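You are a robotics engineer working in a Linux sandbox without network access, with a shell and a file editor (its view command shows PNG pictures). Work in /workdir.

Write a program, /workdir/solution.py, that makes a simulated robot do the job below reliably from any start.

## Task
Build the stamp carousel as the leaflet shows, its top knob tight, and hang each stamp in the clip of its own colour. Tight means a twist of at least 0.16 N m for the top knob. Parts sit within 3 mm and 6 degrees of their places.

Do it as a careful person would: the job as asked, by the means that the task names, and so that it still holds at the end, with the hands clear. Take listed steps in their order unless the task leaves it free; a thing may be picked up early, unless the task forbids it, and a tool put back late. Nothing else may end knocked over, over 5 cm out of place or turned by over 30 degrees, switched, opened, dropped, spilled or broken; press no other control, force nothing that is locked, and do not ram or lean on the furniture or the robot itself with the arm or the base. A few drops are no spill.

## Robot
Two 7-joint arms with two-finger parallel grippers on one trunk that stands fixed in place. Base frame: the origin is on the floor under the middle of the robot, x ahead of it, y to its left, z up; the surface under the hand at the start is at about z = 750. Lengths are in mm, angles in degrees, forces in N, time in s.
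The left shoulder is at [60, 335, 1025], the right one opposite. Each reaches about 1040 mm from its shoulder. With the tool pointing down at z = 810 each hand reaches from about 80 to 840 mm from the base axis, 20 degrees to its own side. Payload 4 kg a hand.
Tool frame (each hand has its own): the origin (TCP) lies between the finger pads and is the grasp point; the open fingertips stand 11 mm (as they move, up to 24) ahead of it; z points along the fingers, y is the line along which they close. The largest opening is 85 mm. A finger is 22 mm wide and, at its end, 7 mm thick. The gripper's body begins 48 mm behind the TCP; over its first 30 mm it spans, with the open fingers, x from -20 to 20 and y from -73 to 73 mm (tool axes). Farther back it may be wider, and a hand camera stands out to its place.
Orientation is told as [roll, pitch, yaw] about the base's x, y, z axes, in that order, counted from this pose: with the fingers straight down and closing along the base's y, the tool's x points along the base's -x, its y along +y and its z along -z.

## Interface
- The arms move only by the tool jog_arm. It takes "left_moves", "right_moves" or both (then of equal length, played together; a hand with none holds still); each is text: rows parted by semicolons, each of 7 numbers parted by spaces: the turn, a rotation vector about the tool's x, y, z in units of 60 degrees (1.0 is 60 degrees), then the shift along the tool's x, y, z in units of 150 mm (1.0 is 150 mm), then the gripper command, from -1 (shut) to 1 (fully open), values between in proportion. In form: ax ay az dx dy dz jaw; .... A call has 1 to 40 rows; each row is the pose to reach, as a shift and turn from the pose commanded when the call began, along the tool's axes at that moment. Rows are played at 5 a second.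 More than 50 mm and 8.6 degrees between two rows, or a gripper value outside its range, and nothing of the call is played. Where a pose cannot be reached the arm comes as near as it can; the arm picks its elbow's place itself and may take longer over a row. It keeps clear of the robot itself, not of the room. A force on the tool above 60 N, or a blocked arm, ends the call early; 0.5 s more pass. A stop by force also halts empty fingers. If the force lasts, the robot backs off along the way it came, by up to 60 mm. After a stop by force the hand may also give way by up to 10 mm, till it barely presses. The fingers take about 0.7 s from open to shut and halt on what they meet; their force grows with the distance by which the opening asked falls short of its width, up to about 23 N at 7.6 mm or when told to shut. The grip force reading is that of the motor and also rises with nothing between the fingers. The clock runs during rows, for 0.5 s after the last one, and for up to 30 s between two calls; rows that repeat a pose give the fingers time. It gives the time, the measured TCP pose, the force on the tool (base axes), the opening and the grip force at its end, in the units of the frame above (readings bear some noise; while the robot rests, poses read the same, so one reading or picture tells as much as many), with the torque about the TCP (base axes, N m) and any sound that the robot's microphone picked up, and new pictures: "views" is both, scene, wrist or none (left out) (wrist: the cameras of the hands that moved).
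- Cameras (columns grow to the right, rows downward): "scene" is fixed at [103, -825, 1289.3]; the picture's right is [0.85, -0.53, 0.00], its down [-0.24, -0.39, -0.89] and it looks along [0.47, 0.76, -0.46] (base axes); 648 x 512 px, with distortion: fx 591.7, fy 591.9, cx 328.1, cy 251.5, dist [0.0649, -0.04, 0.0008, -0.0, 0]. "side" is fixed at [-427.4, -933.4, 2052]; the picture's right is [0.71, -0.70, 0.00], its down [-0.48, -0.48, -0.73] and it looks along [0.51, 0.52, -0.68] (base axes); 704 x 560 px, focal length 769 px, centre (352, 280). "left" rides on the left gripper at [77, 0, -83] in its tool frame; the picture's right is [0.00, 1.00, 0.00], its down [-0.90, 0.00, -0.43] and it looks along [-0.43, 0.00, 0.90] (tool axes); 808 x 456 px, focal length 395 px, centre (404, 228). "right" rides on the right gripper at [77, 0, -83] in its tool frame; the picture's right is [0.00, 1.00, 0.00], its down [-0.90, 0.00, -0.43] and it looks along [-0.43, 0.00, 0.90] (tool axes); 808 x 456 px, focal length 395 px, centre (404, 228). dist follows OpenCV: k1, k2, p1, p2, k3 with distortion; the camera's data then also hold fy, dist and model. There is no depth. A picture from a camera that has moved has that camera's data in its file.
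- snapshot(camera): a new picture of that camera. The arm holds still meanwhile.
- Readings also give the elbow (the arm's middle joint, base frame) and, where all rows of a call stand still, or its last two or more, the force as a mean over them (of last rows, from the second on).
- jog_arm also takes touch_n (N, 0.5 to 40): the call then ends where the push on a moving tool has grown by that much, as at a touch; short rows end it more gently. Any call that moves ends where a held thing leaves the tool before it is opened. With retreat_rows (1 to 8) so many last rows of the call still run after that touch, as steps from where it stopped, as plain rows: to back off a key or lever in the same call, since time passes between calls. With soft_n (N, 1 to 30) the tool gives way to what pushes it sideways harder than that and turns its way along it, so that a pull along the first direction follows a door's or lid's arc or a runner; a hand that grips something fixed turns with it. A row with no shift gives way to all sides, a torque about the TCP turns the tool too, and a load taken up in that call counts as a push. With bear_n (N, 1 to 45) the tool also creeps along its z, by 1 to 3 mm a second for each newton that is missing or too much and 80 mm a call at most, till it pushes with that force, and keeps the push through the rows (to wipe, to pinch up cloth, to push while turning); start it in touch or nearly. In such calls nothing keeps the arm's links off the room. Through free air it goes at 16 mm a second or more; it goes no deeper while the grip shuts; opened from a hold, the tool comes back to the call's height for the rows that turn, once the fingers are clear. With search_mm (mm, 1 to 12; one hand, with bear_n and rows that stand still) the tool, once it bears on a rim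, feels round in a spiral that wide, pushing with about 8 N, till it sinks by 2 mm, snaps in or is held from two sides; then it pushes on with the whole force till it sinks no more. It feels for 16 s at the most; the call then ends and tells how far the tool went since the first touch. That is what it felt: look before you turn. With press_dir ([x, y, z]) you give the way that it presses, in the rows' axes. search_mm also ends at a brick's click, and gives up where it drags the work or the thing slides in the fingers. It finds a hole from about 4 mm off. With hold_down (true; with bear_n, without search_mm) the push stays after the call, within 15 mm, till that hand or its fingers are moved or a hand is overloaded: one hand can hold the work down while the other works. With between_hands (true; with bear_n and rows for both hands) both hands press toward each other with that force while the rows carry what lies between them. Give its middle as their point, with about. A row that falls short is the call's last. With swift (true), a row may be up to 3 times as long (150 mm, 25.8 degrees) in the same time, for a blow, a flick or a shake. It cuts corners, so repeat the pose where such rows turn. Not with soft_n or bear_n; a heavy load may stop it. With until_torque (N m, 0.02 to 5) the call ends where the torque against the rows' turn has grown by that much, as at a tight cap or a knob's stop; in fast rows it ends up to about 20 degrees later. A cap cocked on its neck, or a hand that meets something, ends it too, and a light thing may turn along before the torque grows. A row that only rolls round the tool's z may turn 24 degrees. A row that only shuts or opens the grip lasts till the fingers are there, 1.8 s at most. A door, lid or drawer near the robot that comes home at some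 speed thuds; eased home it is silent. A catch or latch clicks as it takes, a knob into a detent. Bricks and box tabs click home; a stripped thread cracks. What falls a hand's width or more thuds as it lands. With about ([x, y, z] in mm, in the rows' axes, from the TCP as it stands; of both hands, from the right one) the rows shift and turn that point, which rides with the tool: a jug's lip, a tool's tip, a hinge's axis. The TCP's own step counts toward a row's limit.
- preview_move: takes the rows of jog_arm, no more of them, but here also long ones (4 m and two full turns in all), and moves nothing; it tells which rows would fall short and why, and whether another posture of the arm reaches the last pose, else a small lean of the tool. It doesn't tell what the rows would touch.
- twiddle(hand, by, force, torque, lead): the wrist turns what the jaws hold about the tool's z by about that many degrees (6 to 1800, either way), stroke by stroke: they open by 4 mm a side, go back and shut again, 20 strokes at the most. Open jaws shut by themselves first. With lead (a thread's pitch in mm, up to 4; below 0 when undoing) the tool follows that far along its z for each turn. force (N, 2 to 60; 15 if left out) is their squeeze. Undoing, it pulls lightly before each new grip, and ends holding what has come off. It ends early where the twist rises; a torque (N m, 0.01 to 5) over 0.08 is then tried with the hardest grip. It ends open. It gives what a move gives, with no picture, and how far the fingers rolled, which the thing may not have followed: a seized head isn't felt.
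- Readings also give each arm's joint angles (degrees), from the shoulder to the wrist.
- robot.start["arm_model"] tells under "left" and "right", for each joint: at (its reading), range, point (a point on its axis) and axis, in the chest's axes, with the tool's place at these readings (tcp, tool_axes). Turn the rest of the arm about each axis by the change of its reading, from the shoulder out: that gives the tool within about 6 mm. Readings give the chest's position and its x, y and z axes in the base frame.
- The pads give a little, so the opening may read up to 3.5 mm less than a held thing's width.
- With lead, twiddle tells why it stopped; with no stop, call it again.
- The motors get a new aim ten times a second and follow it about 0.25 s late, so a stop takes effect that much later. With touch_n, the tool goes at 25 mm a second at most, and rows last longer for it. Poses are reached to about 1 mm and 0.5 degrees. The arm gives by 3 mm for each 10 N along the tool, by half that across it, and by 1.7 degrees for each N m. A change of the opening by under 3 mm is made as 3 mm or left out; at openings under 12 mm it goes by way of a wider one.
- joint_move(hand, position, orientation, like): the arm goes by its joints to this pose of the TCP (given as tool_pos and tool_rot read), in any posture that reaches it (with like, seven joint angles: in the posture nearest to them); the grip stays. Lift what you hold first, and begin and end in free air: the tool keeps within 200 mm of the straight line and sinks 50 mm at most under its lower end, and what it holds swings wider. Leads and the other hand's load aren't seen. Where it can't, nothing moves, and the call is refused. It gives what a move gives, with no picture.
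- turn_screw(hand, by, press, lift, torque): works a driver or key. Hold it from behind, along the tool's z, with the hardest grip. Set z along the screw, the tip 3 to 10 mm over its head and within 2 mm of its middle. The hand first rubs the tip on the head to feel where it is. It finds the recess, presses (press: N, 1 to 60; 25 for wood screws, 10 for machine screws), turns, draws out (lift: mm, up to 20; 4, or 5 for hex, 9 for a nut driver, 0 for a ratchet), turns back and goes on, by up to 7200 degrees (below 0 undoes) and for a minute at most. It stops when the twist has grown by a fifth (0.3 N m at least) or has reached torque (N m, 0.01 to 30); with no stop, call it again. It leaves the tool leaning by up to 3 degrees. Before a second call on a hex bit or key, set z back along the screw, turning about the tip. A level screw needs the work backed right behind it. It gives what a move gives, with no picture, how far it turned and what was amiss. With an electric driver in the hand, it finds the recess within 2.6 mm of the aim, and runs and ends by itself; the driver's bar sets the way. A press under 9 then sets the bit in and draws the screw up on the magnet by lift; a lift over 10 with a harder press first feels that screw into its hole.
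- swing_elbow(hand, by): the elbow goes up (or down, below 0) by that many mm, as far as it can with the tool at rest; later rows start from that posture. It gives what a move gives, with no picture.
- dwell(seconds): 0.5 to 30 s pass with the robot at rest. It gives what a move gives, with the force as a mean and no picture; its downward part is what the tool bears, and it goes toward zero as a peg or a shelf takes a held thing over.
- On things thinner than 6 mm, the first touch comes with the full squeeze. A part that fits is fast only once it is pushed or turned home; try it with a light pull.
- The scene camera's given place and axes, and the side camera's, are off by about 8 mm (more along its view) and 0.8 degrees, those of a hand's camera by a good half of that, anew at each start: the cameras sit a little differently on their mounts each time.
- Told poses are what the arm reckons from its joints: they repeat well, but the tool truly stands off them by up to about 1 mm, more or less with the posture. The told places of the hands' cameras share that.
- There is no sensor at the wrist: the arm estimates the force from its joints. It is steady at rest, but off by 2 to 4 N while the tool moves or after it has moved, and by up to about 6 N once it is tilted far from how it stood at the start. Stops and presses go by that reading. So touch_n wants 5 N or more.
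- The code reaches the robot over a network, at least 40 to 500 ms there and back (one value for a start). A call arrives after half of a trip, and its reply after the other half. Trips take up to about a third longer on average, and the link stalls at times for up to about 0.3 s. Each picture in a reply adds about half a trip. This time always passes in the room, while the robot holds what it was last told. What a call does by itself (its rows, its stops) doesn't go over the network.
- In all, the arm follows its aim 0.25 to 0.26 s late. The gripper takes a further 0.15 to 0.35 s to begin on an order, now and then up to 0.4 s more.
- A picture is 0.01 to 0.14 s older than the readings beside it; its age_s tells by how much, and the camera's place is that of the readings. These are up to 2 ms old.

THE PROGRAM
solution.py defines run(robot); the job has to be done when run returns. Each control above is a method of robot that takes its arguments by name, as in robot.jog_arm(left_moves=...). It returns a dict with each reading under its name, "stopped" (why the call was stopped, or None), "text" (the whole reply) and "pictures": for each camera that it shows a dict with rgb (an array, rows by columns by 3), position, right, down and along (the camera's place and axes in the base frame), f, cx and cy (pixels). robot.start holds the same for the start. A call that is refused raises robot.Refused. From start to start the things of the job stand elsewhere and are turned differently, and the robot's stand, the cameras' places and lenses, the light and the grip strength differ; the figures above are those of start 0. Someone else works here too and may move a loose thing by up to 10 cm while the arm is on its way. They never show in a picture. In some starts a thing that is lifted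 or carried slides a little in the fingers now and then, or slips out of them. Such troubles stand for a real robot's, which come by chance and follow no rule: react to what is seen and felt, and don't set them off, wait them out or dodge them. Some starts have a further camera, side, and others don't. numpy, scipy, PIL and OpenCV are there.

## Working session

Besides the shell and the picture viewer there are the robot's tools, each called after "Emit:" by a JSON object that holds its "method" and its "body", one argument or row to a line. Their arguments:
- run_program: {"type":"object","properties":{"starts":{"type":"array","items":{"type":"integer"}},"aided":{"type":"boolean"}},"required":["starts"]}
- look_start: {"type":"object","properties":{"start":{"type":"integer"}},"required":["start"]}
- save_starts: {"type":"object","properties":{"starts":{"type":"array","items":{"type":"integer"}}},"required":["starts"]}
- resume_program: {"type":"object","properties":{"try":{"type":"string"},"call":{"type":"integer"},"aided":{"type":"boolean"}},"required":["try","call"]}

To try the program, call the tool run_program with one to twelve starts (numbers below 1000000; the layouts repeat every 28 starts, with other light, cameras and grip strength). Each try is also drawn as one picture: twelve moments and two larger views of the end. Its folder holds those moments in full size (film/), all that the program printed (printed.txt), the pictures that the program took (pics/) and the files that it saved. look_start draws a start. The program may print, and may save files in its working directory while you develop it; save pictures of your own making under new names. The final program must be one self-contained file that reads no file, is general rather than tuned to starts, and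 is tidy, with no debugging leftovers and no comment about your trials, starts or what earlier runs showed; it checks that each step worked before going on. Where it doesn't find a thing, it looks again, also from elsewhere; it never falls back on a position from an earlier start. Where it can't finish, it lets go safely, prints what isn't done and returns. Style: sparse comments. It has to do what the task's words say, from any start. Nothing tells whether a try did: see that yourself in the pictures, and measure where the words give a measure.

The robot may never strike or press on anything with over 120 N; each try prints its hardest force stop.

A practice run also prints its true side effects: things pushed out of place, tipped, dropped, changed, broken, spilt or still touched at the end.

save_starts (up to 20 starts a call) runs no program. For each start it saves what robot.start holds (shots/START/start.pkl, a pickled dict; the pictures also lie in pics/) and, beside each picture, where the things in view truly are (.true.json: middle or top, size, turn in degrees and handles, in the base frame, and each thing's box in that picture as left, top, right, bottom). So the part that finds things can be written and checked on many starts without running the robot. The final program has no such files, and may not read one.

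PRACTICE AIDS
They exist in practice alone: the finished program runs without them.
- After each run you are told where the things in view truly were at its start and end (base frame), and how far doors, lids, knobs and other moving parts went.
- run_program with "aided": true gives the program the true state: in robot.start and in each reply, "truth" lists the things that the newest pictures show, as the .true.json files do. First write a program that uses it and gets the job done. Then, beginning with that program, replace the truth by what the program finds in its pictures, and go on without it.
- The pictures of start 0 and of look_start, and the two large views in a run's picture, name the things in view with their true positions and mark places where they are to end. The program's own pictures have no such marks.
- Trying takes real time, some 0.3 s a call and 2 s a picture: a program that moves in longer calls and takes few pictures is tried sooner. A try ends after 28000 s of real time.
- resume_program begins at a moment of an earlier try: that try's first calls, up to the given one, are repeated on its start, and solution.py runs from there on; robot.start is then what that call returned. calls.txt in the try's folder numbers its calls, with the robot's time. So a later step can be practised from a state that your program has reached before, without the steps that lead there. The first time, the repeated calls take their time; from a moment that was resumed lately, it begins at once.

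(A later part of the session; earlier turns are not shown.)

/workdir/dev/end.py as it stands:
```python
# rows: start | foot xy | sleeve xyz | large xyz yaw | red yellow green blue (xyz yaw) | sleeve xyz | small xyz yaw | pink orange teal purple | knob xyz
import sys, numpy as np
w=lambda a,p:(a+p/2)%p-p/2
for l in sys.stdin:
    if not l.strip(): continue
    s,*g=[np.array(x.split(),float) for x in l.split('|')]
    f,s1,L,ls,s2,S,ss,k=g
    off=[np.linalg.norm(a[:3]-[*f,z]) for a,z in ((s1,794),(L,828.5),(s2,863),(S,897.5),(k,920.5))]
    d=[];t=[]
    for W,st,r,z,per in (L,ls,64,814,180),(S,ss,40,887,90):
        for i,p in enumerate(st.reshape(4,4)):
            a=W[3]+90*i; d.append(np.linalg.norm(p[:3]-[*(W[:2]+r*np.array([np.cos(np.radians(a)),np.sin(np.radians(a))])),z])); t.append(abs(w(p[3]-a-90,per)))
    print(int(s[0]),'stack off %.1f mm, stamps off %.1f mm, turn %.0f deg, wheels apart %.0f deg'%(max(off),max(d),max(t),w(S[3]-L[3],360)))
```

Emit:
{"method": "run_program", "body": {
  "starts": [1087,1116,1139,1149,1178,1218,1247,1276]
}}

```text
start 1087: the program ran to its end; ended at 1049 s after 444 calls; force stops 0; side effects: none; picture: runs/039_start1087/film.png
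truly, at the start (base frame, mm): carousel foot middle [603.0, 44.0, 834.0], turned -14.0 degrees; spindle sleeve middle [653.0, 147.0, 776.0], turned 74.0 degrees; large clip wheel middle [638.0, 324.0, 765.0], turned -126.0 degrees; red handled stamp middle [387.0, 338.0, 788.0], turned -130.0 degrees; yellow handled stamp middle [497.0, 381.0, 784.0], turned -71.0 degrees; green handled stamp middle [379.0, 222.0, 788.0], turned 96.0 degrees; blue handled stamp middle [452.0, 209.0, 788.0], turned -90.0 degrees; spindle sleeve middle [514.0, -114.0, 758.0], turned -3.0 degrees; small clip wheel middle [560.0, -308.0, 766.0], turned 38.0 degrees; pink handled stamp middle [375.0, -326.0, 783.0], turned -41.0 degrees; orange handled stamp middle [361.0, -389.0, 775.0], turned -145.0 degrees; teal handled stamp middle [382.0, -266.0, 783.0], turned -180.0 degrees; purple handled stamp middle [662.0, -113.0, 762.0], turned 74.0 degrees; top knob middle [414.0, -131.0, 763.0], turned 179.0 degrees; large stamp board middle [490.0, 256.0, 754.0], turned -88.0 degrees; small stamp board middle [489.0, -257.0, 754.0], turned -92.0 degrees
truly, at the end (base frame, mm): carousel foot middle [447.0, 44.0, 834.0], turned -16.0 degrees; spindle sleeve middle [447.0, 45.0, 794.0], turned 60.0 degrees; large clip wheel middle [447.0, 44.0, 828.0], turned -3.0 degrees; red handled stamp middle [511.0, 41.0, 814.0], turned 87.0 degrees; yellow handled stamp middle [450.0, 109.0, 814.0], turned 178.0 degrees; green handled stamp middle [383.0, 48.0, 814.0], turned -92.0 degrees; blue handled stamp middle [443.0, -20.0, 814.0], turned -2.0 degrees; spindle sleeve middle [446.0, 44.0, 863.0], turned -116.0 degrees; small clip wheel middle [446.0, 44.0, 897.0], turned 45.0 degrees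; pink handled stamp middle [474.0, 72.0, 887.0], turned 134.0 degrees; orange handled stamp middle [417.0, 73.0, 887.0], turned -48.0 degrees; teal handled stamp middle [417.0, 15.0, 887.0], turned -45.0 degrees; purple handled stamp middle [475.0, 17.0, 887.0], turned -43.0 degrees; top knob middle [447.0, 44.0, 921.0], turned 61.0 degrees; small stamp board middle [489.0, -257.0, 754.0], turned -92.0 degrees; large stamp board middle [490.0, 256.0, 754.0], turned -88.0 degrees
The carousel is built and all stamps hang.

start 1116: the program ran to its end; ended at 953 s after 439 calls; force stops 0; side effects: none; picture: runs/039_start1116/film.png
truly, at the start (base frame, mm): carousel foot middle [672.0, -53.0, 834.0], turned -99.0 degrees; spindle sleeve middle [483.0, 137.0, 784.0], turned 68.0 degrees; large clip wheel middle [666.0, 226.0, 766.0], turned 61.0 degrees; red handled stamp middle [390.0, 245.0, 762.0], turned 95.0 degrees; yellow handled stamp middle [539.0, 264.0, 788.0], turned -16.0 degrees; green handled stamp middle [415.0, 173.0, 785.0], turned -29.0 degrees; blue handled stamp middle [479.0, 35.0, 762.0], turned 19.0 degrees; spindle sleeve middle [482.0, -356.0, 784.0], turned 56.0 degrees; small clip wheel middle [678.0, -413.0, 766.0], turned -118.0 degrees; pink handled stamp middle [408.0, -243.0, 775.0], turned -174.0 degrees; orange handled stamp middle [533.0, -418.0, 783.0], turned 146.0 degrees; teal handled stamp middle [501.0, -469.0, 783.0], turned 156.0 degrees; purple handled stamp middle [688.0, -264.0, 783.0], turned -17.0 degrees; top knob middle [528.0, -303.0, 772.0], turned -42.0 degrees; small stamp board middle [555.0, -365.0, 754.0], turned -90.0 degrees; large stamp board middle [567.0, 180.0, 754.0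], turned -101.0 degrees
truly, at the end (base frame, mm): carousel foot middle [534.0, 1.0, 834.0], turned -94.0 degrees; spindle sleeve middle [534.0, 1.0, 794.0], turned -68.0 degrees; large clip wheel middle [534.0, 1.0, 828.0], turned 0.0 degrees; red handled stamp middle [598.0, 0.0, 814.0], turned 90.0 degrees; yellow handled stamp middle [534.0, 65.0, 814.0], turned -179.0 degrees; green handled stamp middle [470.0, 1.0, 814.0], turned -90.0 degrees; blue handled stamp middle [533.0, -63.0, 814.0], turned 1.0 degrees; spindle sleeve middle [534.0, 1.0, 863.0], turned -159.0 degrees; small clip wheel middle [534.0, 1.0, 897.0], turned 45.0 degrees; pink handled stamp middle [562.0, 29.0, 887.0], turned -45.0 degrees; orange handled stamp middle [506.0, 29.0, 887.0], turned -135.0 degrees; teal handled stamp middle [505.0, -28.0, 887.0], turned 135.0 degrees; purple handled stamp middle [562.0, -28.0, 887.0], turned 45.0 degrees; top knob middle [534.0, 1.0, 921.0], turned -7.0 degrees; small stamp board middle [555.0, -365.0, 754.0], turned -90.0 degrees
the foot could not be taken
The carousel is built and all stamps hang.

start 1139: the program ran to its end; ended at 1114 s after 482 calls; force stops 0; side effects: none; picture: runs/039_start1139/film.png
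truly, at the start (base frame, mm): carousel foot middle [491.0, 49.0, 834.0], turned -115.0 degrees; spindle sleeve middle [505.0, 230.0, 784.0], turned -67.0 degrees; large clip wheel middle [515.0, 379.0, 766.0], turned 1.0 degrees; red handled stamp middle [359.0, 155.0, 762.0], turned -154.0 degrees; yellow handled stamp middle [365.0, 370.0, 788.0], turned -132.0 degrees; green handled stamp middle [231.0, 387.0, 762.0], turned -128.0 degrees; blue handled stamp middle [391.0, 276.0, 788.0], turned 161.0 degrees; spindle sleeve middle [484.0, -242.0, 784.0], turned -30.0 degrees; small clip wheel middle [490.0, -329.0, 766.0], turned 99.0 degrees; pink handled stamp middle [326.0, -171.0, 783.0], turned -12.0 degrees; orange handled stamp middle [336.0, -366.0, 783.0], turned -111.0 degrees; teal handled stamp middle [374.0, -142.0, 775.0], turned 120.0 degrees; purple handled stamp middle [400.0, -263.0, 783.0], turned -39.0 degrees; top knob middle [538.0, -238.0, 772.0], turned 114.0 degrees; large stamp board middle [403.0, 299.0, 754.0], turned -98.0 degrees; small stamp board middle [424.0, -271.0, 754.0], turned -88.0 degrees
truly, at the end (base frame, mm): carousel foot middle [491.0, 49.0, 834.0], turned -115.0 degrees; spindle sleeve middle [491.0, 50.0, 794.0], turned 150.0 degrees; large clip wheel middle [491.0, 49.0, 828.0], turned -151.0 degrees; red handled stamp middle [435.0, 18.0, 814.0], turned -62.0 degrees; yellow handled stamp middle [522.0, -7.0, 814.0], turned 27.0 degrees; green handled stamp middle [547.0, 80.0, 814.0], turned 119.0 degrees; blue handled stamp middle [460.0, 105.0, 814.0], turned -150.0 degrees; spindle sleeve middle [491.0, 49.0, 863.0], turned 112.0 degrees; small clip wheel middle [491.0, 49.0, 897.0], turned -105.0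 degrees; pink handled stamp middle [480.0, 10.0, 887.0], turned 73.0 degrees; orange handled stamp middle [529.0, 38.0, 887.0], turned -16.0 degrees; teal handled stamp middle [501.0, 87.0, 887.0], turned 165.0 degrees; purple handled stamp middle [452.0, 59.0, 887.0], turned 76.0 degrees; top knob middle [491.0, 49.0, 921.0], turned 165.0 degrees; large stamp board middle [403.0, 299.0, 754.0], turned -98.0 degrees; small stamp board middle [424.0, -271.0, 754.0], turned -88.0 degrees
the green stamp slipped out of the fingers
the knob slipped out of the fingers
the way for the purple stamp has changed
The carousel is built and all stamps hang.

start 1149: the program ran to its end; ended at 943 s after 395 calls; force stops 0; side effects: none; picture: runs/039_start1149/film.png
truly, at the start (base frame, mm): carousel foot middle [509.0, 22.0, 834.0], turned 120.0 degrees; spindle sleeve middle [453.0, 158.0, 776.0], turned 19.0 degrees; large clip wheel middle [616.0, 359.0, 766.0], turned 162.0 degrees; red handled stamp middle [374.0, 341.0, 788.0], turned 144.0 degrees; yellow handled stamp middle [462.0, 343.0, 788.0], turned -94.0 degrees; green handled stamp middle [392.0, 215.0, 788.0], turned -68.0 degrees; blue handled stamp middle [466.0, 253.0, 788.0], turned -90.0 degrees; spindle sleeve middle [455.0, -178.0, 784.0], turned -83.0 degrees; small clip wheel middle [632.0, -266.0, 766.0], turned -7.0 degrees; pink handled stamp middle [496.0, -140.0, 775.0], turned 92.0 degrees; orange handled stamp middle [379.0, -356.0, 783.0], turned -78.0 degrees; teal handled stamp middle [388.0, -277.0, 783.0], turned 112.0 degrees; purple handled stamp middle [397.0, -106.0, 762.0], turned 97.0 degrees; top knob middle [518.0, -325.0, 772.0], turned 127.0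 degrees; large stamp board middle [504.0, 300.0, 754.0], turned -88.0 degrees; small stamp board middle [503.0, -258.0, 754.0], turned -90.0 degrees
truly, at the end (base frame, mm): carousel foot middle [509.0, 22.0, 834.0], turned 116.0 degrees; spindle sleeve middle [509.0, 22.0, 794.0], turned 138.0 degrees; large clip wheel middle [509.0, 22.0, 828.0], turned 88.0 degrees; red handled stamp middle [512.0, 86.0, 814.0], turned 176.0 degrees; yellow handled stamp middle [445.0, 25.0, 814.0], turned -92.0 degrees; green handled stamp middle [507.0, -42.0, 814.0], turned 1.0 degrees; blue handled stamp middle [573.0, 19.0, 814.0], turned 89.0 degrees; spindle sleeve middle [509.0, 22.0, 863.0], turned 20.0 degrees; small clip wheel middle [509.0, 22.0, 897.0], turned 131.0 degrees; pink handled stamp middle [483.0, 53.0, 887.0], turned 131.0 degrees; orange handled stamp middle [478.0, -4.0, 887.0], turned 130.0 degrees; teal handled stamp middle [535.0, -8.0, 887.0], turned 132.0 degrees; purple handled stamp middle [539.0, 48.0, 887.0], turned -50.0 degrees; top knob middle [509.0, 22.0, 921.0], turned 132.0 degrees; large stamp board middle [504.0, 300.0, 754.0], turned -88.0 degrees; small stamp board middle [503.0, -258.0, 754.0], turned -90.0 degrees
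The carousel is built and all stamps hang.

start 1178: the program ran to its end; ended at 1257 s after 553 calls; force stops 0; side effects: none; picture: runs/039_start1178/film.png
truly, at the start (base frame, mm): carousel foot middle [418.0, -6.0, 834.0], turned -81.0 degrees; spindle sleeve middle [349.0, 320.0, 784.0], turned -3.0 degrees; large clip wheel middle [549.0, 360.0, 765.0], turned -165.0 degrees; red handled stamp middle [327.0, 248.0, 788.0], turned 28.0 degrees; yellow handled stamp middle [406.0, 295.0, 788.0], turned -145.0 degrees; green handled stamp middle [317.0, 140.0, 784.0], turned -100.0 degrees; blue handled stamp middle [441.0, 230.0, 788.0], turned 83.0 degrees; spindle sleeve middle [433.0, -144.0, 776.0], turned -137.0 degrees; small clip wheel middle [506.0, -328.0, 766.0], turned -73.0 degrees; pink handled stamp middle [293.0, -369.0, 783.0], turned -123.0 degrees; orange handled stamp middle [475.0, -120.0, 762.0], turned 89.0 degrees; teal handled stamp middle [300.0, -289.0, 783.0], turned -32.0 degrees; purple handled stamp middle [389.0, -268.0, 783.0], turned -36.0 degrees; top knob middle [267.0, -148.0, 764.0], turned 142.0 degrees; small stamp board middle [405.0, -265.0, 754.0], turned -90.0 degrees; leaflet middle [757.0, -340.0, 883.0], turned -91.0 degrees
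truly, at the end (base frame, mm): carousel foot middle [418.0, -6.0, 834.0], turned -81.0 degrees; spindle sleeve middle [418.0, -5.0, 794.0], turned -97.0 degrees; large clip wheel middle [418.0, -5.0, 828.0], turned 133.0 degrees; red handled stamp middle [374.0, 41.0, 814.0], turned -136.0 degrees; yellow handled stamp middle [371.0, -49.0, 814.0], turned -47.0 degrees; green handled stamp middle [462.0, -52.0, 814.0], turned 45.0 degrees; blue handled stamp middle [465.0, 39.0, 814.0], turned 134.0 degrees; spindle sleeve middle [418.0, -5.0, 863.0], turned -76.0 degrees; small clip wheel middle [417.0, -6.0, 897.0], turned 179.0 degrees; pink handled stamp middle [377.0, -5.0, 887.0], turned -1.0 degrees; orange handled stamp middle [417.0, -46.0, 887.0], turned 89.0 degrees; teal handled stamp middle [457.0, -7.0, 887.0], turned 88.0 degrees; purple handled stamp middle [418.0, 34.0, 887.0], turned -2.0 degrees; top knob middle [418.0, -6.0, 921.0], turned 159.0 degrees; large stamp board middle [409.0, 276.0, 754.0], turned -83.0 degrees; small stamp board middle [405.0, -265.0, 754.0], turned -90.0 degrees
the knob is not in its place
The carousel is built and all stamps hang.

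start 1218: the program ran to its end; ended at 1837 s after 739 calls; force stops 0; side effects: none; picture: runs/039_start1218/film.png
truly, at the start (base frame, mm): carousel foot middle [599.0, -104.0, 834.0], turned 144.0 degrees; spindle sleeve middle [384.0, 67.0, 784.0], turned 126.0 degrees; large clip wheel middle [598.0, 233.0, 766.0], turned -170.0 degrees; red handled stamp middle [458.0, 80.0, 788.0], turned 78.0 degrees; yellow handled stamp middle [471.0, 194.0, 788.0], turned -95.0 degrees; green handled stamp middle [627.0, 7.0, 762.0], turned -172.0 degrees; blue handled stamp middle [354.0, 295.0, 762.0], turned -172.0 degrees; spindle sleeve middle [516.0, -367.0, 784.0], turned 34.0 degrees; small clip wheel middle [643.0, -412.0, 766.0], turned 96.0 degrees; pink handled stamp middle [558.0, -283.0, 783.0], turned 138.0 degrees; orange handled stamp middle [351.0, -451.0, 775.0], turned -42.0 degrees; teal handled stamp middle [429.0, -351.0, 783.0], turned 6.0 degrees; purple handled stamp middle [427.0, -408.0, 783.0], turned -2.0 degrees; top knob middle [390.0, -244.0, 772.0], turned 52.0 degrees; large stamp board middle [512.0, 150.0, 754.0], turned -89.0 degrees; small stamp board middle [509.0, -345.0, 754.0], turned -89.0 degrees
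truly, at the end (base frame, mm): carousel foot middle [474.0, -61.0, 834.0], turned 144.0 degrees; spindle sleeve middle [473.0, -62.0, 794.0], turned -27.0 degrees; large clip wheel middle [474.0, -62.0, 828.0], turned 104.0 degrees; red handled stamp middle [458.0, 1.0, 814.0], turned -166.0 degrees; yellow handled stamp middle [411.0, -77.0, 814.0], turned -79.0 degrees; green handled stamp middle [489.0, -124.0, 814.0], turned 14.0 degrees; blue handled stamp middle [536.0, -46.0, 814.0], turned 108.0 degrees; spindle sleeve middle [474.0, -61.0, 863.0], turned 157.0 degrees; small clip wheel middle [474.0, -61.0, 897.0], turned 150.0 degrees; pink handled stamp middle [438.0, -40.0, 887.0], turned -120.0 degrees; orange handled stamp middle [454.0, -96.0, 887.0], turned 150.0 degrees; teal handled stamp middle [508.0, -81.0, 887.0], turned -29.0 degrees; purple handled stamp middle [493.0, -26.0, 887.0], turned 151.0 degrees; top knob middle [474.0, -61.0, 921.0], turned -35.0 degrees; small stamp board middle [509.0, -345.0, 754.0], turned -89.0 degrees; large stamp board middle [512.0, 150.0, 754.0], turned -89.0 degrees
the first sleeve slipped out of the fingers
the first sleeve slipped out of the fingers
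the yellow stamp slipped out of the fingers
the green stamp slipped out of the fingers
the orange stamp slipped out of the fingers
The carousel is built and all stamps hang.

start 1247: the program ran to its end; ended at 1124 s after 446 calls; force stops 0; side effects: none; picture: runs/039_start1247/film.png
truly, at the start (base frame, mm): carousel foot middle [565.0, -89.0, 834.0], turned 117.0 degrees; spindle sleeve middle [606.0, 156.0, 776.0], turned 19.0 degrees; large clip wheel middle [499.0, 302.0, 766.0], turned 152.0 degrees; red handled stamp middle [328.0, 244.0, 788.0], turned -29.0 degrees; yellow handled stamp middle [342.0, 319.0, 788.0], turned -30.0 degrees; green handled stamp middle [489.0, 150.0, 788.0], turned 23.0 degrees; blue handled stamp middle [393.0, 116.0, 788.0], turned -60.0 degrees; spindle sleeve middle [414.0, -394.0, 784.0], turned 37.0 degrees; small clip wheel middle [563.0, -385.0, 766.0], turned -96.0 degrees; pink handled stamp middle [377.0, -198.0, 783.0], turned 101.0 degrees; orange handled stamp middle [294.0, -368.0, 762.0], turned 97.0 degrees; teal handled stamp middle [425.0, -273.0, 783.0], turned -134.0 degrees; purple handled stamp middle [608.0, -204.0, 775.0], turned 133.0 degrees; top knob middle [559.0, -257.0, 772.0], turned -24.0 degrees; small stamp board middle [482.0, -312.0, 754.0], turned -97.0 degrees; large stamp board middle [423.0, 211.0, 754.0], turned -94.0 degrees
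truly, at the end (base frame, mm): carousel foot middle [460.0, -15.0, 834.0], turned 111.0 degrees; spindle sleeve middle [460.0, -15.0, 794.0], turned -5.0 degrees; large clip wheel middle [460.0, -15.0, 828.0], turned -140.0 degrees; red handled stamp middle [411.0, -56.0, 814.0], turned -50.0 degrees; yellow handled stamp middle [501.0, -64.0, 814.0], turned 39.0 degrees; green handled stamp middle [509.0, 26.0, 814.0], turned 131.0 degrees; blue handled stamp middle [419.0, 34.0, 814.0], turned -140.0 degrees; spindle sleeve middle [460.0, -16.0, 863.0], turned 164.0 degrees; small clip wheel middle [460.0, -15.0, 897.0], turned -95.0 degrees; pink handled stamp middle [456.0, -55.0, 887.0], turned -5.0 degrees; orange handled stamp middle [499.0, -18.0, 887.0], turned 84.0 degrees; teal handled stamp middle [464.0, 26.0, 887.0], turned 84.0 degrees; purple handled stamp middle [419.0, -11.0, 887.0], turned -8.0 degrees; top knob middle [460.0, -15.0, 921.0], turned 22.0 degrees; large stamp board middle [423.0, 211.0, 754.0], turned -94.0 degrees; small stamp board middle [482.0, -312.0, 754.0], turned -97.0 degrees
The carousel is built and all stamps hang.

start 1276: the program ran to its end; ended at 995 s after 493 calls; force stops 0; side effects: none; picture: runs/039_start1276/film.png
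truly, at the start (base frame, mm): carousel foot middle [516.0, 13.0, 834.0], turned 110.0 degrees; spindle sleeve middle [656.0, 144.0, 776.0], turned -142.0 degrees; large clip wheel middle [621.0, 346.0, 766.0], turned -162.0 degrees; red handled stamp middle [644.0, 231.0, 788.0], turned -172.0 degrees; yellow handled stamp middle [516.0, 175.0, 786.0], turned -101.0 degrees; green handled stamp middle [336.0, 227.0, 762.0], turned -58.0 degrees; blue handled stamp middle [407.0, 179.0, 788.0], turned 97.0 degrees; spindle sleeve middle [419.0, -196.0, 784.0], turned -108.0 degrees; small clip wheel middle [591.0, -229.0, 766.0], turned -86.0 degrees; pink handled stamp middle [676.0, -148.0, 762.0], turned 85.0 degrees; orange handled stamp middle [440.0, -148.0, 783.0], turned -10.0 degrees; teal handled stamp middle [331.0, -298.0, 762.0], turned -11.0 degrees; purple handled stamp middle [378.0, -243.0, 783.0], turned 32.0 degrees; top knob middle [411.0, -389.0, 764.0], turned 41.0 degrees; large stamp board middle [509.0, 291.0, 754.0], turned -86.0 degrees; small stamp board middle [506.0, -244.0, 754.0], turned -88.0 degrees
truly, at the end (base frame, mm): carousel foot middle [516.0, 13.0, 834.0], turned 109.0 degrees; spindle sleeve middle [516.0, 13.0, 794.0], turned 179.0 degrees; large clip wheel middle [516.0, 13.0, 828.0], turned 152.0 degrees; red handled stamp middle [460.0, 43.0, 814.0], turned -118.0 degrees; yellow handled stamp middle [486.0, -44.0, 814.0], turned -29.0 degrees; green handled stamp middle [572.0, -18.0, 814.0], turned 63.0 degrees; blue handled stamp middle [546.0, 69.0, 814.0], turned 152.0 degrees; spindle sleeve middle [516.0, 13.0, 863.0], turned -30.0 degrees; small clip wheel middle [515.0, 13.0, 897.0], turned -164.0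 degrees; pink handled stamp middle [476.0, 2.0, 887.0], turned -75.0 degrees; orange handled stamp middle [526.0, -26.0, 887.0], turned -164.0 degrees; teal handled stamp middle [554.0, 23.0, 887.0], turned 16.0 degrees; purple handled stamp middle [505.0, 52.0, 887.0], turned 104.0 degrees; top knob middle [516.0, 13.0, 921.0], turned -78.0 degrees; large stamp board middle [509.0, 291.0, 754.0], turned -86.0 degrees; small stamp board middle [506.0, -244.0, 754.0], turned -88.0 degrees
the small wheel could not be taken
the teal stamp could not be taken
The carousel is built and all stamps hang.
```

```bash
cd /workdir; python dev/end.py <<'E'
1087|447 44|447 45 794|447 44 828 -3|511 41 814 87 450 109 814 178 383 48 814 -92 443 -20 814 -2|446 44 863|446 44 897 45|474 72 887 134 417 73 887 -48 417 15 887 -45 475 17 887 -43|447 44 921
1116|534 1|534 1 794|534 1 828 0|598 0 814 90 534 65 814 -179 470 1 814 -90 533 -63 814 1|534 1 863|534 1 897 45|562 29 887 -45 506 29 887 -135 505 -28 887 135 562 -28 887 45|534 1 921
1139|491 49|491 50 794|491 49 828 -151|435 18 814 -62 522 -7 814 27 547 80 814 119 460 105 814 -150|491 49 863|491 49 897 -105|480 10 887 73 529 38 887 -16 501 87 887 165 452 59 887 76|491 49 921
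1149|509 22|509 22 794|509 22 828 88|512 86 814 176 445 25 814 -92 507 -42 814 1 573 19 814 89|509 22 863|509 22 897 131|483 53 887 131 478 -4 887 130 535 -8 887 132 539 48 887 -50|509 22 921
1178|418 -6|418 -5 794|418 -5 828 133|374 41 814 -136 371 -49 814 -47 462 -52 814 45 465 39 814 134|418 -5 863|417 -6 897 179|377 -5 887 -1 417 -46 887 89 457 -7 887 88 418 34 887 -2|418 -6 921
1218|474 -61|473 -62 794|474 -62 828 104|458 1 814 -166 411 -77 814 -79 489 -124 814 14 536 -46 814 108|474 -61 863|474 -61 897 150|438 -40 887 -120 454 -96 887 150 508 -81 887 -29 493 -26 887 151|474 -61 921
1247|460 -15|460 -15 794|460 -15 828 -140|411 -56 814 -50 501 -64 814 39 509 26 814 131 419 34 814 -140|460 -16 863|460 -15 897 -95|456 -55 887 -5 499 -18 887 84 464 26 887 84 419 -11 887 -8|460 -15 921
1276|516 13|516 13 794|516 13 828 152|460 43 814 -118 486 -44 814 -29 572 -18 814 63 546 69 814 152|516 13 863|515 13 897 -164|476 2 887 -75 526 -26 887 -164 554 23 887 16 505 52 887 104|516 13 921
E
md5sum solution.py tmp/solution_038.py; grep -n "#" solution.py | wc -l; grep -n -i "start [0-9]\|trial run\|earlier run\|debug\|truth\|open(" solution.py; grep -n "def tighten" -A32 solution.py; tail -30 solution.py
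python - <<'E'
import cv2,glob,numpy as np
ims=[]
for d in sorted(glob.glob('runs/03[89]_*')):
    im=cv2.imread(d+'/film.png')[600:1000,65:575].copy(); cv2.putText(im,d.split('start')[-1],(5,22),0,.8,(0,255,255),2); ims.append(im)
cv2.imwrite('tmp/ends.png',np.vstack([np.hstack(ims[i:i+4]) for i in range(0,12,4)]))
E
```

```text
1087 stack off 1.1 mm, stamps off 1.5 mm, turn 3 deg, wheels apart 48 deg
1116 stack off 0.5 mm, stamps off 1.0 mm, turn 1 deg, wheels apart 45 deg
1139 stack off 1.0 mm, stamps off 0.9 mm, turn 2 deg, wheels apart 46 deg
1149 stack off 0.5 mm, stamps off 0.8 mm, turn 3 deg, wheels apart 43 deg
1178 stack off 1.1 mm, stamps off 0.9 mm, turn 2 deg, wheels apart 46 deg
1218 stack off 1.4 mm, stamps off 1.7 mm, turn 4 deg, wheels apart 46 deg
1247 stack off 1.0 mm, stamps off 1.3 mm, turn 3 deg, wheels apart 45 deg
1276 stack off 1.1 mm, stamps off 1.2 mm, turn 2 deg, wheels apart 44 deg
f1620b513c2a204b0438105bf463600f  solution.py
f1620b513c2a204b0438105bf463600f  tmp/solution_038.py
15
2190:    def tighten(self, arm, knob):
2191-        """Turns till the twist has stopped the fingers twice in a row."""
2192-        self.twisted, stopped = False, False
2193-        for _ in range(12):
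2194-            if arm.opening:
2195-                grip = band_grip(knob, KNOB.bands[0], heading(arm.aim.R[:, 0]), 0)
2196-                arm.slide(grip.tool(Pose(self.seat(knob).p + UP)))
2197-            before, (rolled, stopped) = stopped, arm.twiddle(540)
2198-            self.twisted = before and stopped and rolled < 60
2199-            if self.twisted:
2200-                break
2201-        knob.pose = self.seat(knob)
2202-        arm.slide(arm.aim + 60 * UP, step=20)
2203-
2204-    def hang(self, arm):
2205-        stamp = arm.held
2206-
2207-        def way():
2208-            return [arm.grip.tool(pose) for pose in self.clip_way(stamp)]
2209-
2210-        before, mouth, _ = way()
2211-        if arm.creep(before, 8) and arm.creep(mouth, 10):
2212-            if self.check_carousel([arm.look()]) and across(way()[1].p - arm.tool.p) < 4:
2213-                arm.slide(way()[2], step=5, touch_n=6)
2214-                self.release(arm)
2215-                return
2216-        arm.slide(before, before + 45 * UP, step=12)
2217-        raise Mishap(f"the {stamp.name} did not enter its clip")
2218-
2219-    def confirm(self, arm, part):
2220-        """Checks that the part sits in its place, if need be from other sides too."""
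2221-        views = [arm.look()]
2222-        if not (self.check_carousel(views) and self.seen_seated(part, views)):
        return names + ["the knob is not tight"] * (not self.tight())

    def finish(self):
        """Lets go of whatever is still held and takes the hands away."""
        for arm in sorted(self.arms, key=lambda arm: not arm.held):
            try:
                if arm.held is self.foot:
                    self.leave_foot()
                elif arm.held:
                    self.put_down(arm)
            except Trouble:
                if arm.held:
                    arm.slide(arm.aim + (TABLE + 20 - arm.aim.p[2]) * UP, touch_n=6)
                    self.release(arm)
            try:
                arm.park()
            except Trouble:
                arm.slide(arm.aim + 60 * UP)


def run(robot):
    job = Job(robot)
    try:
        job.survey()
        job.prepare()
        job.build()
    except (Trouble, robot.Refused) as trouble:
        print(trouble)
    job.finish()
    print("Not done: " + "; ".join(job.undone()) if job.undone() else "The carousel is built and all stamps hang.")
```

View /workdir/tmp/ends.png

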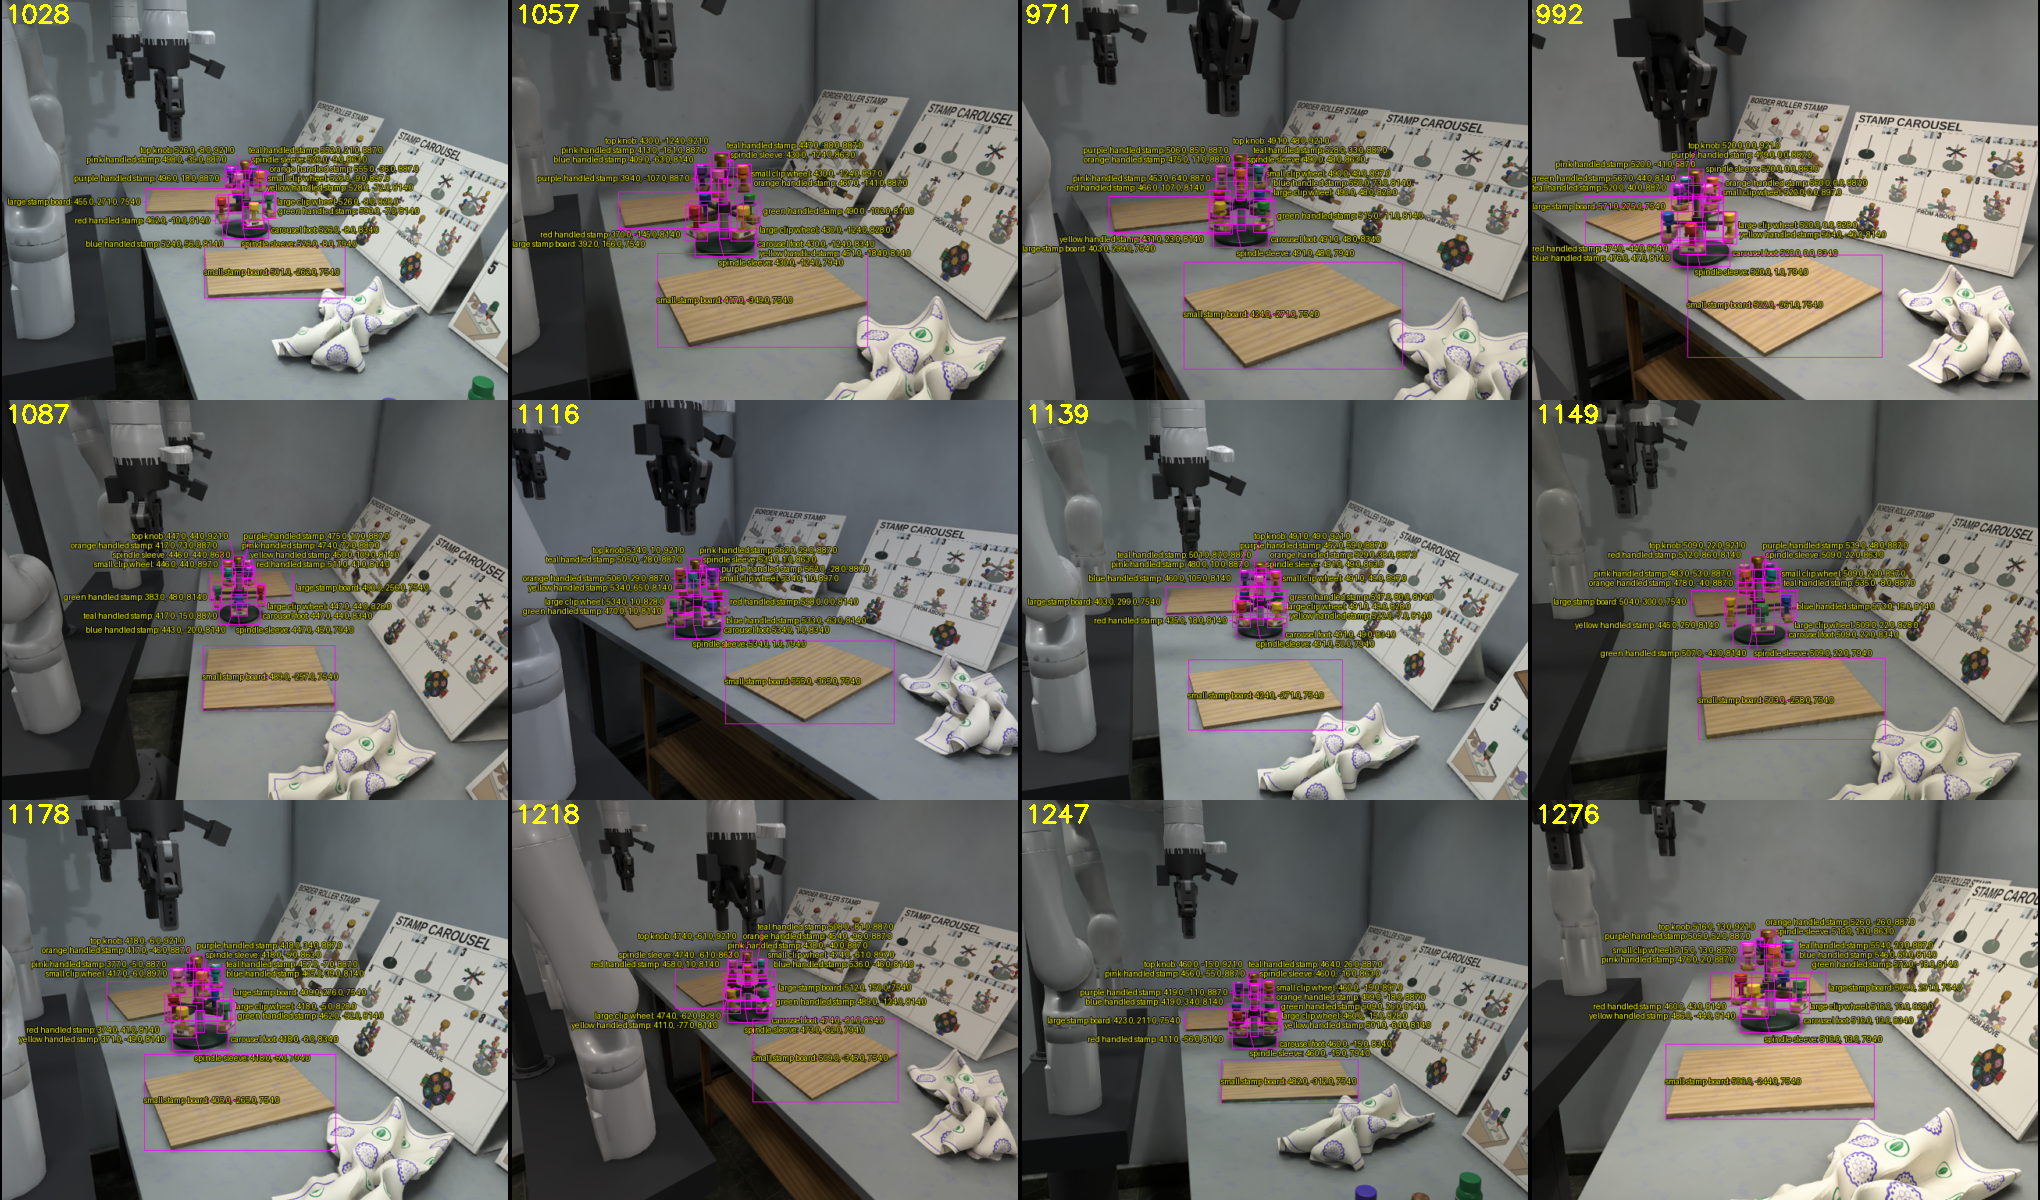

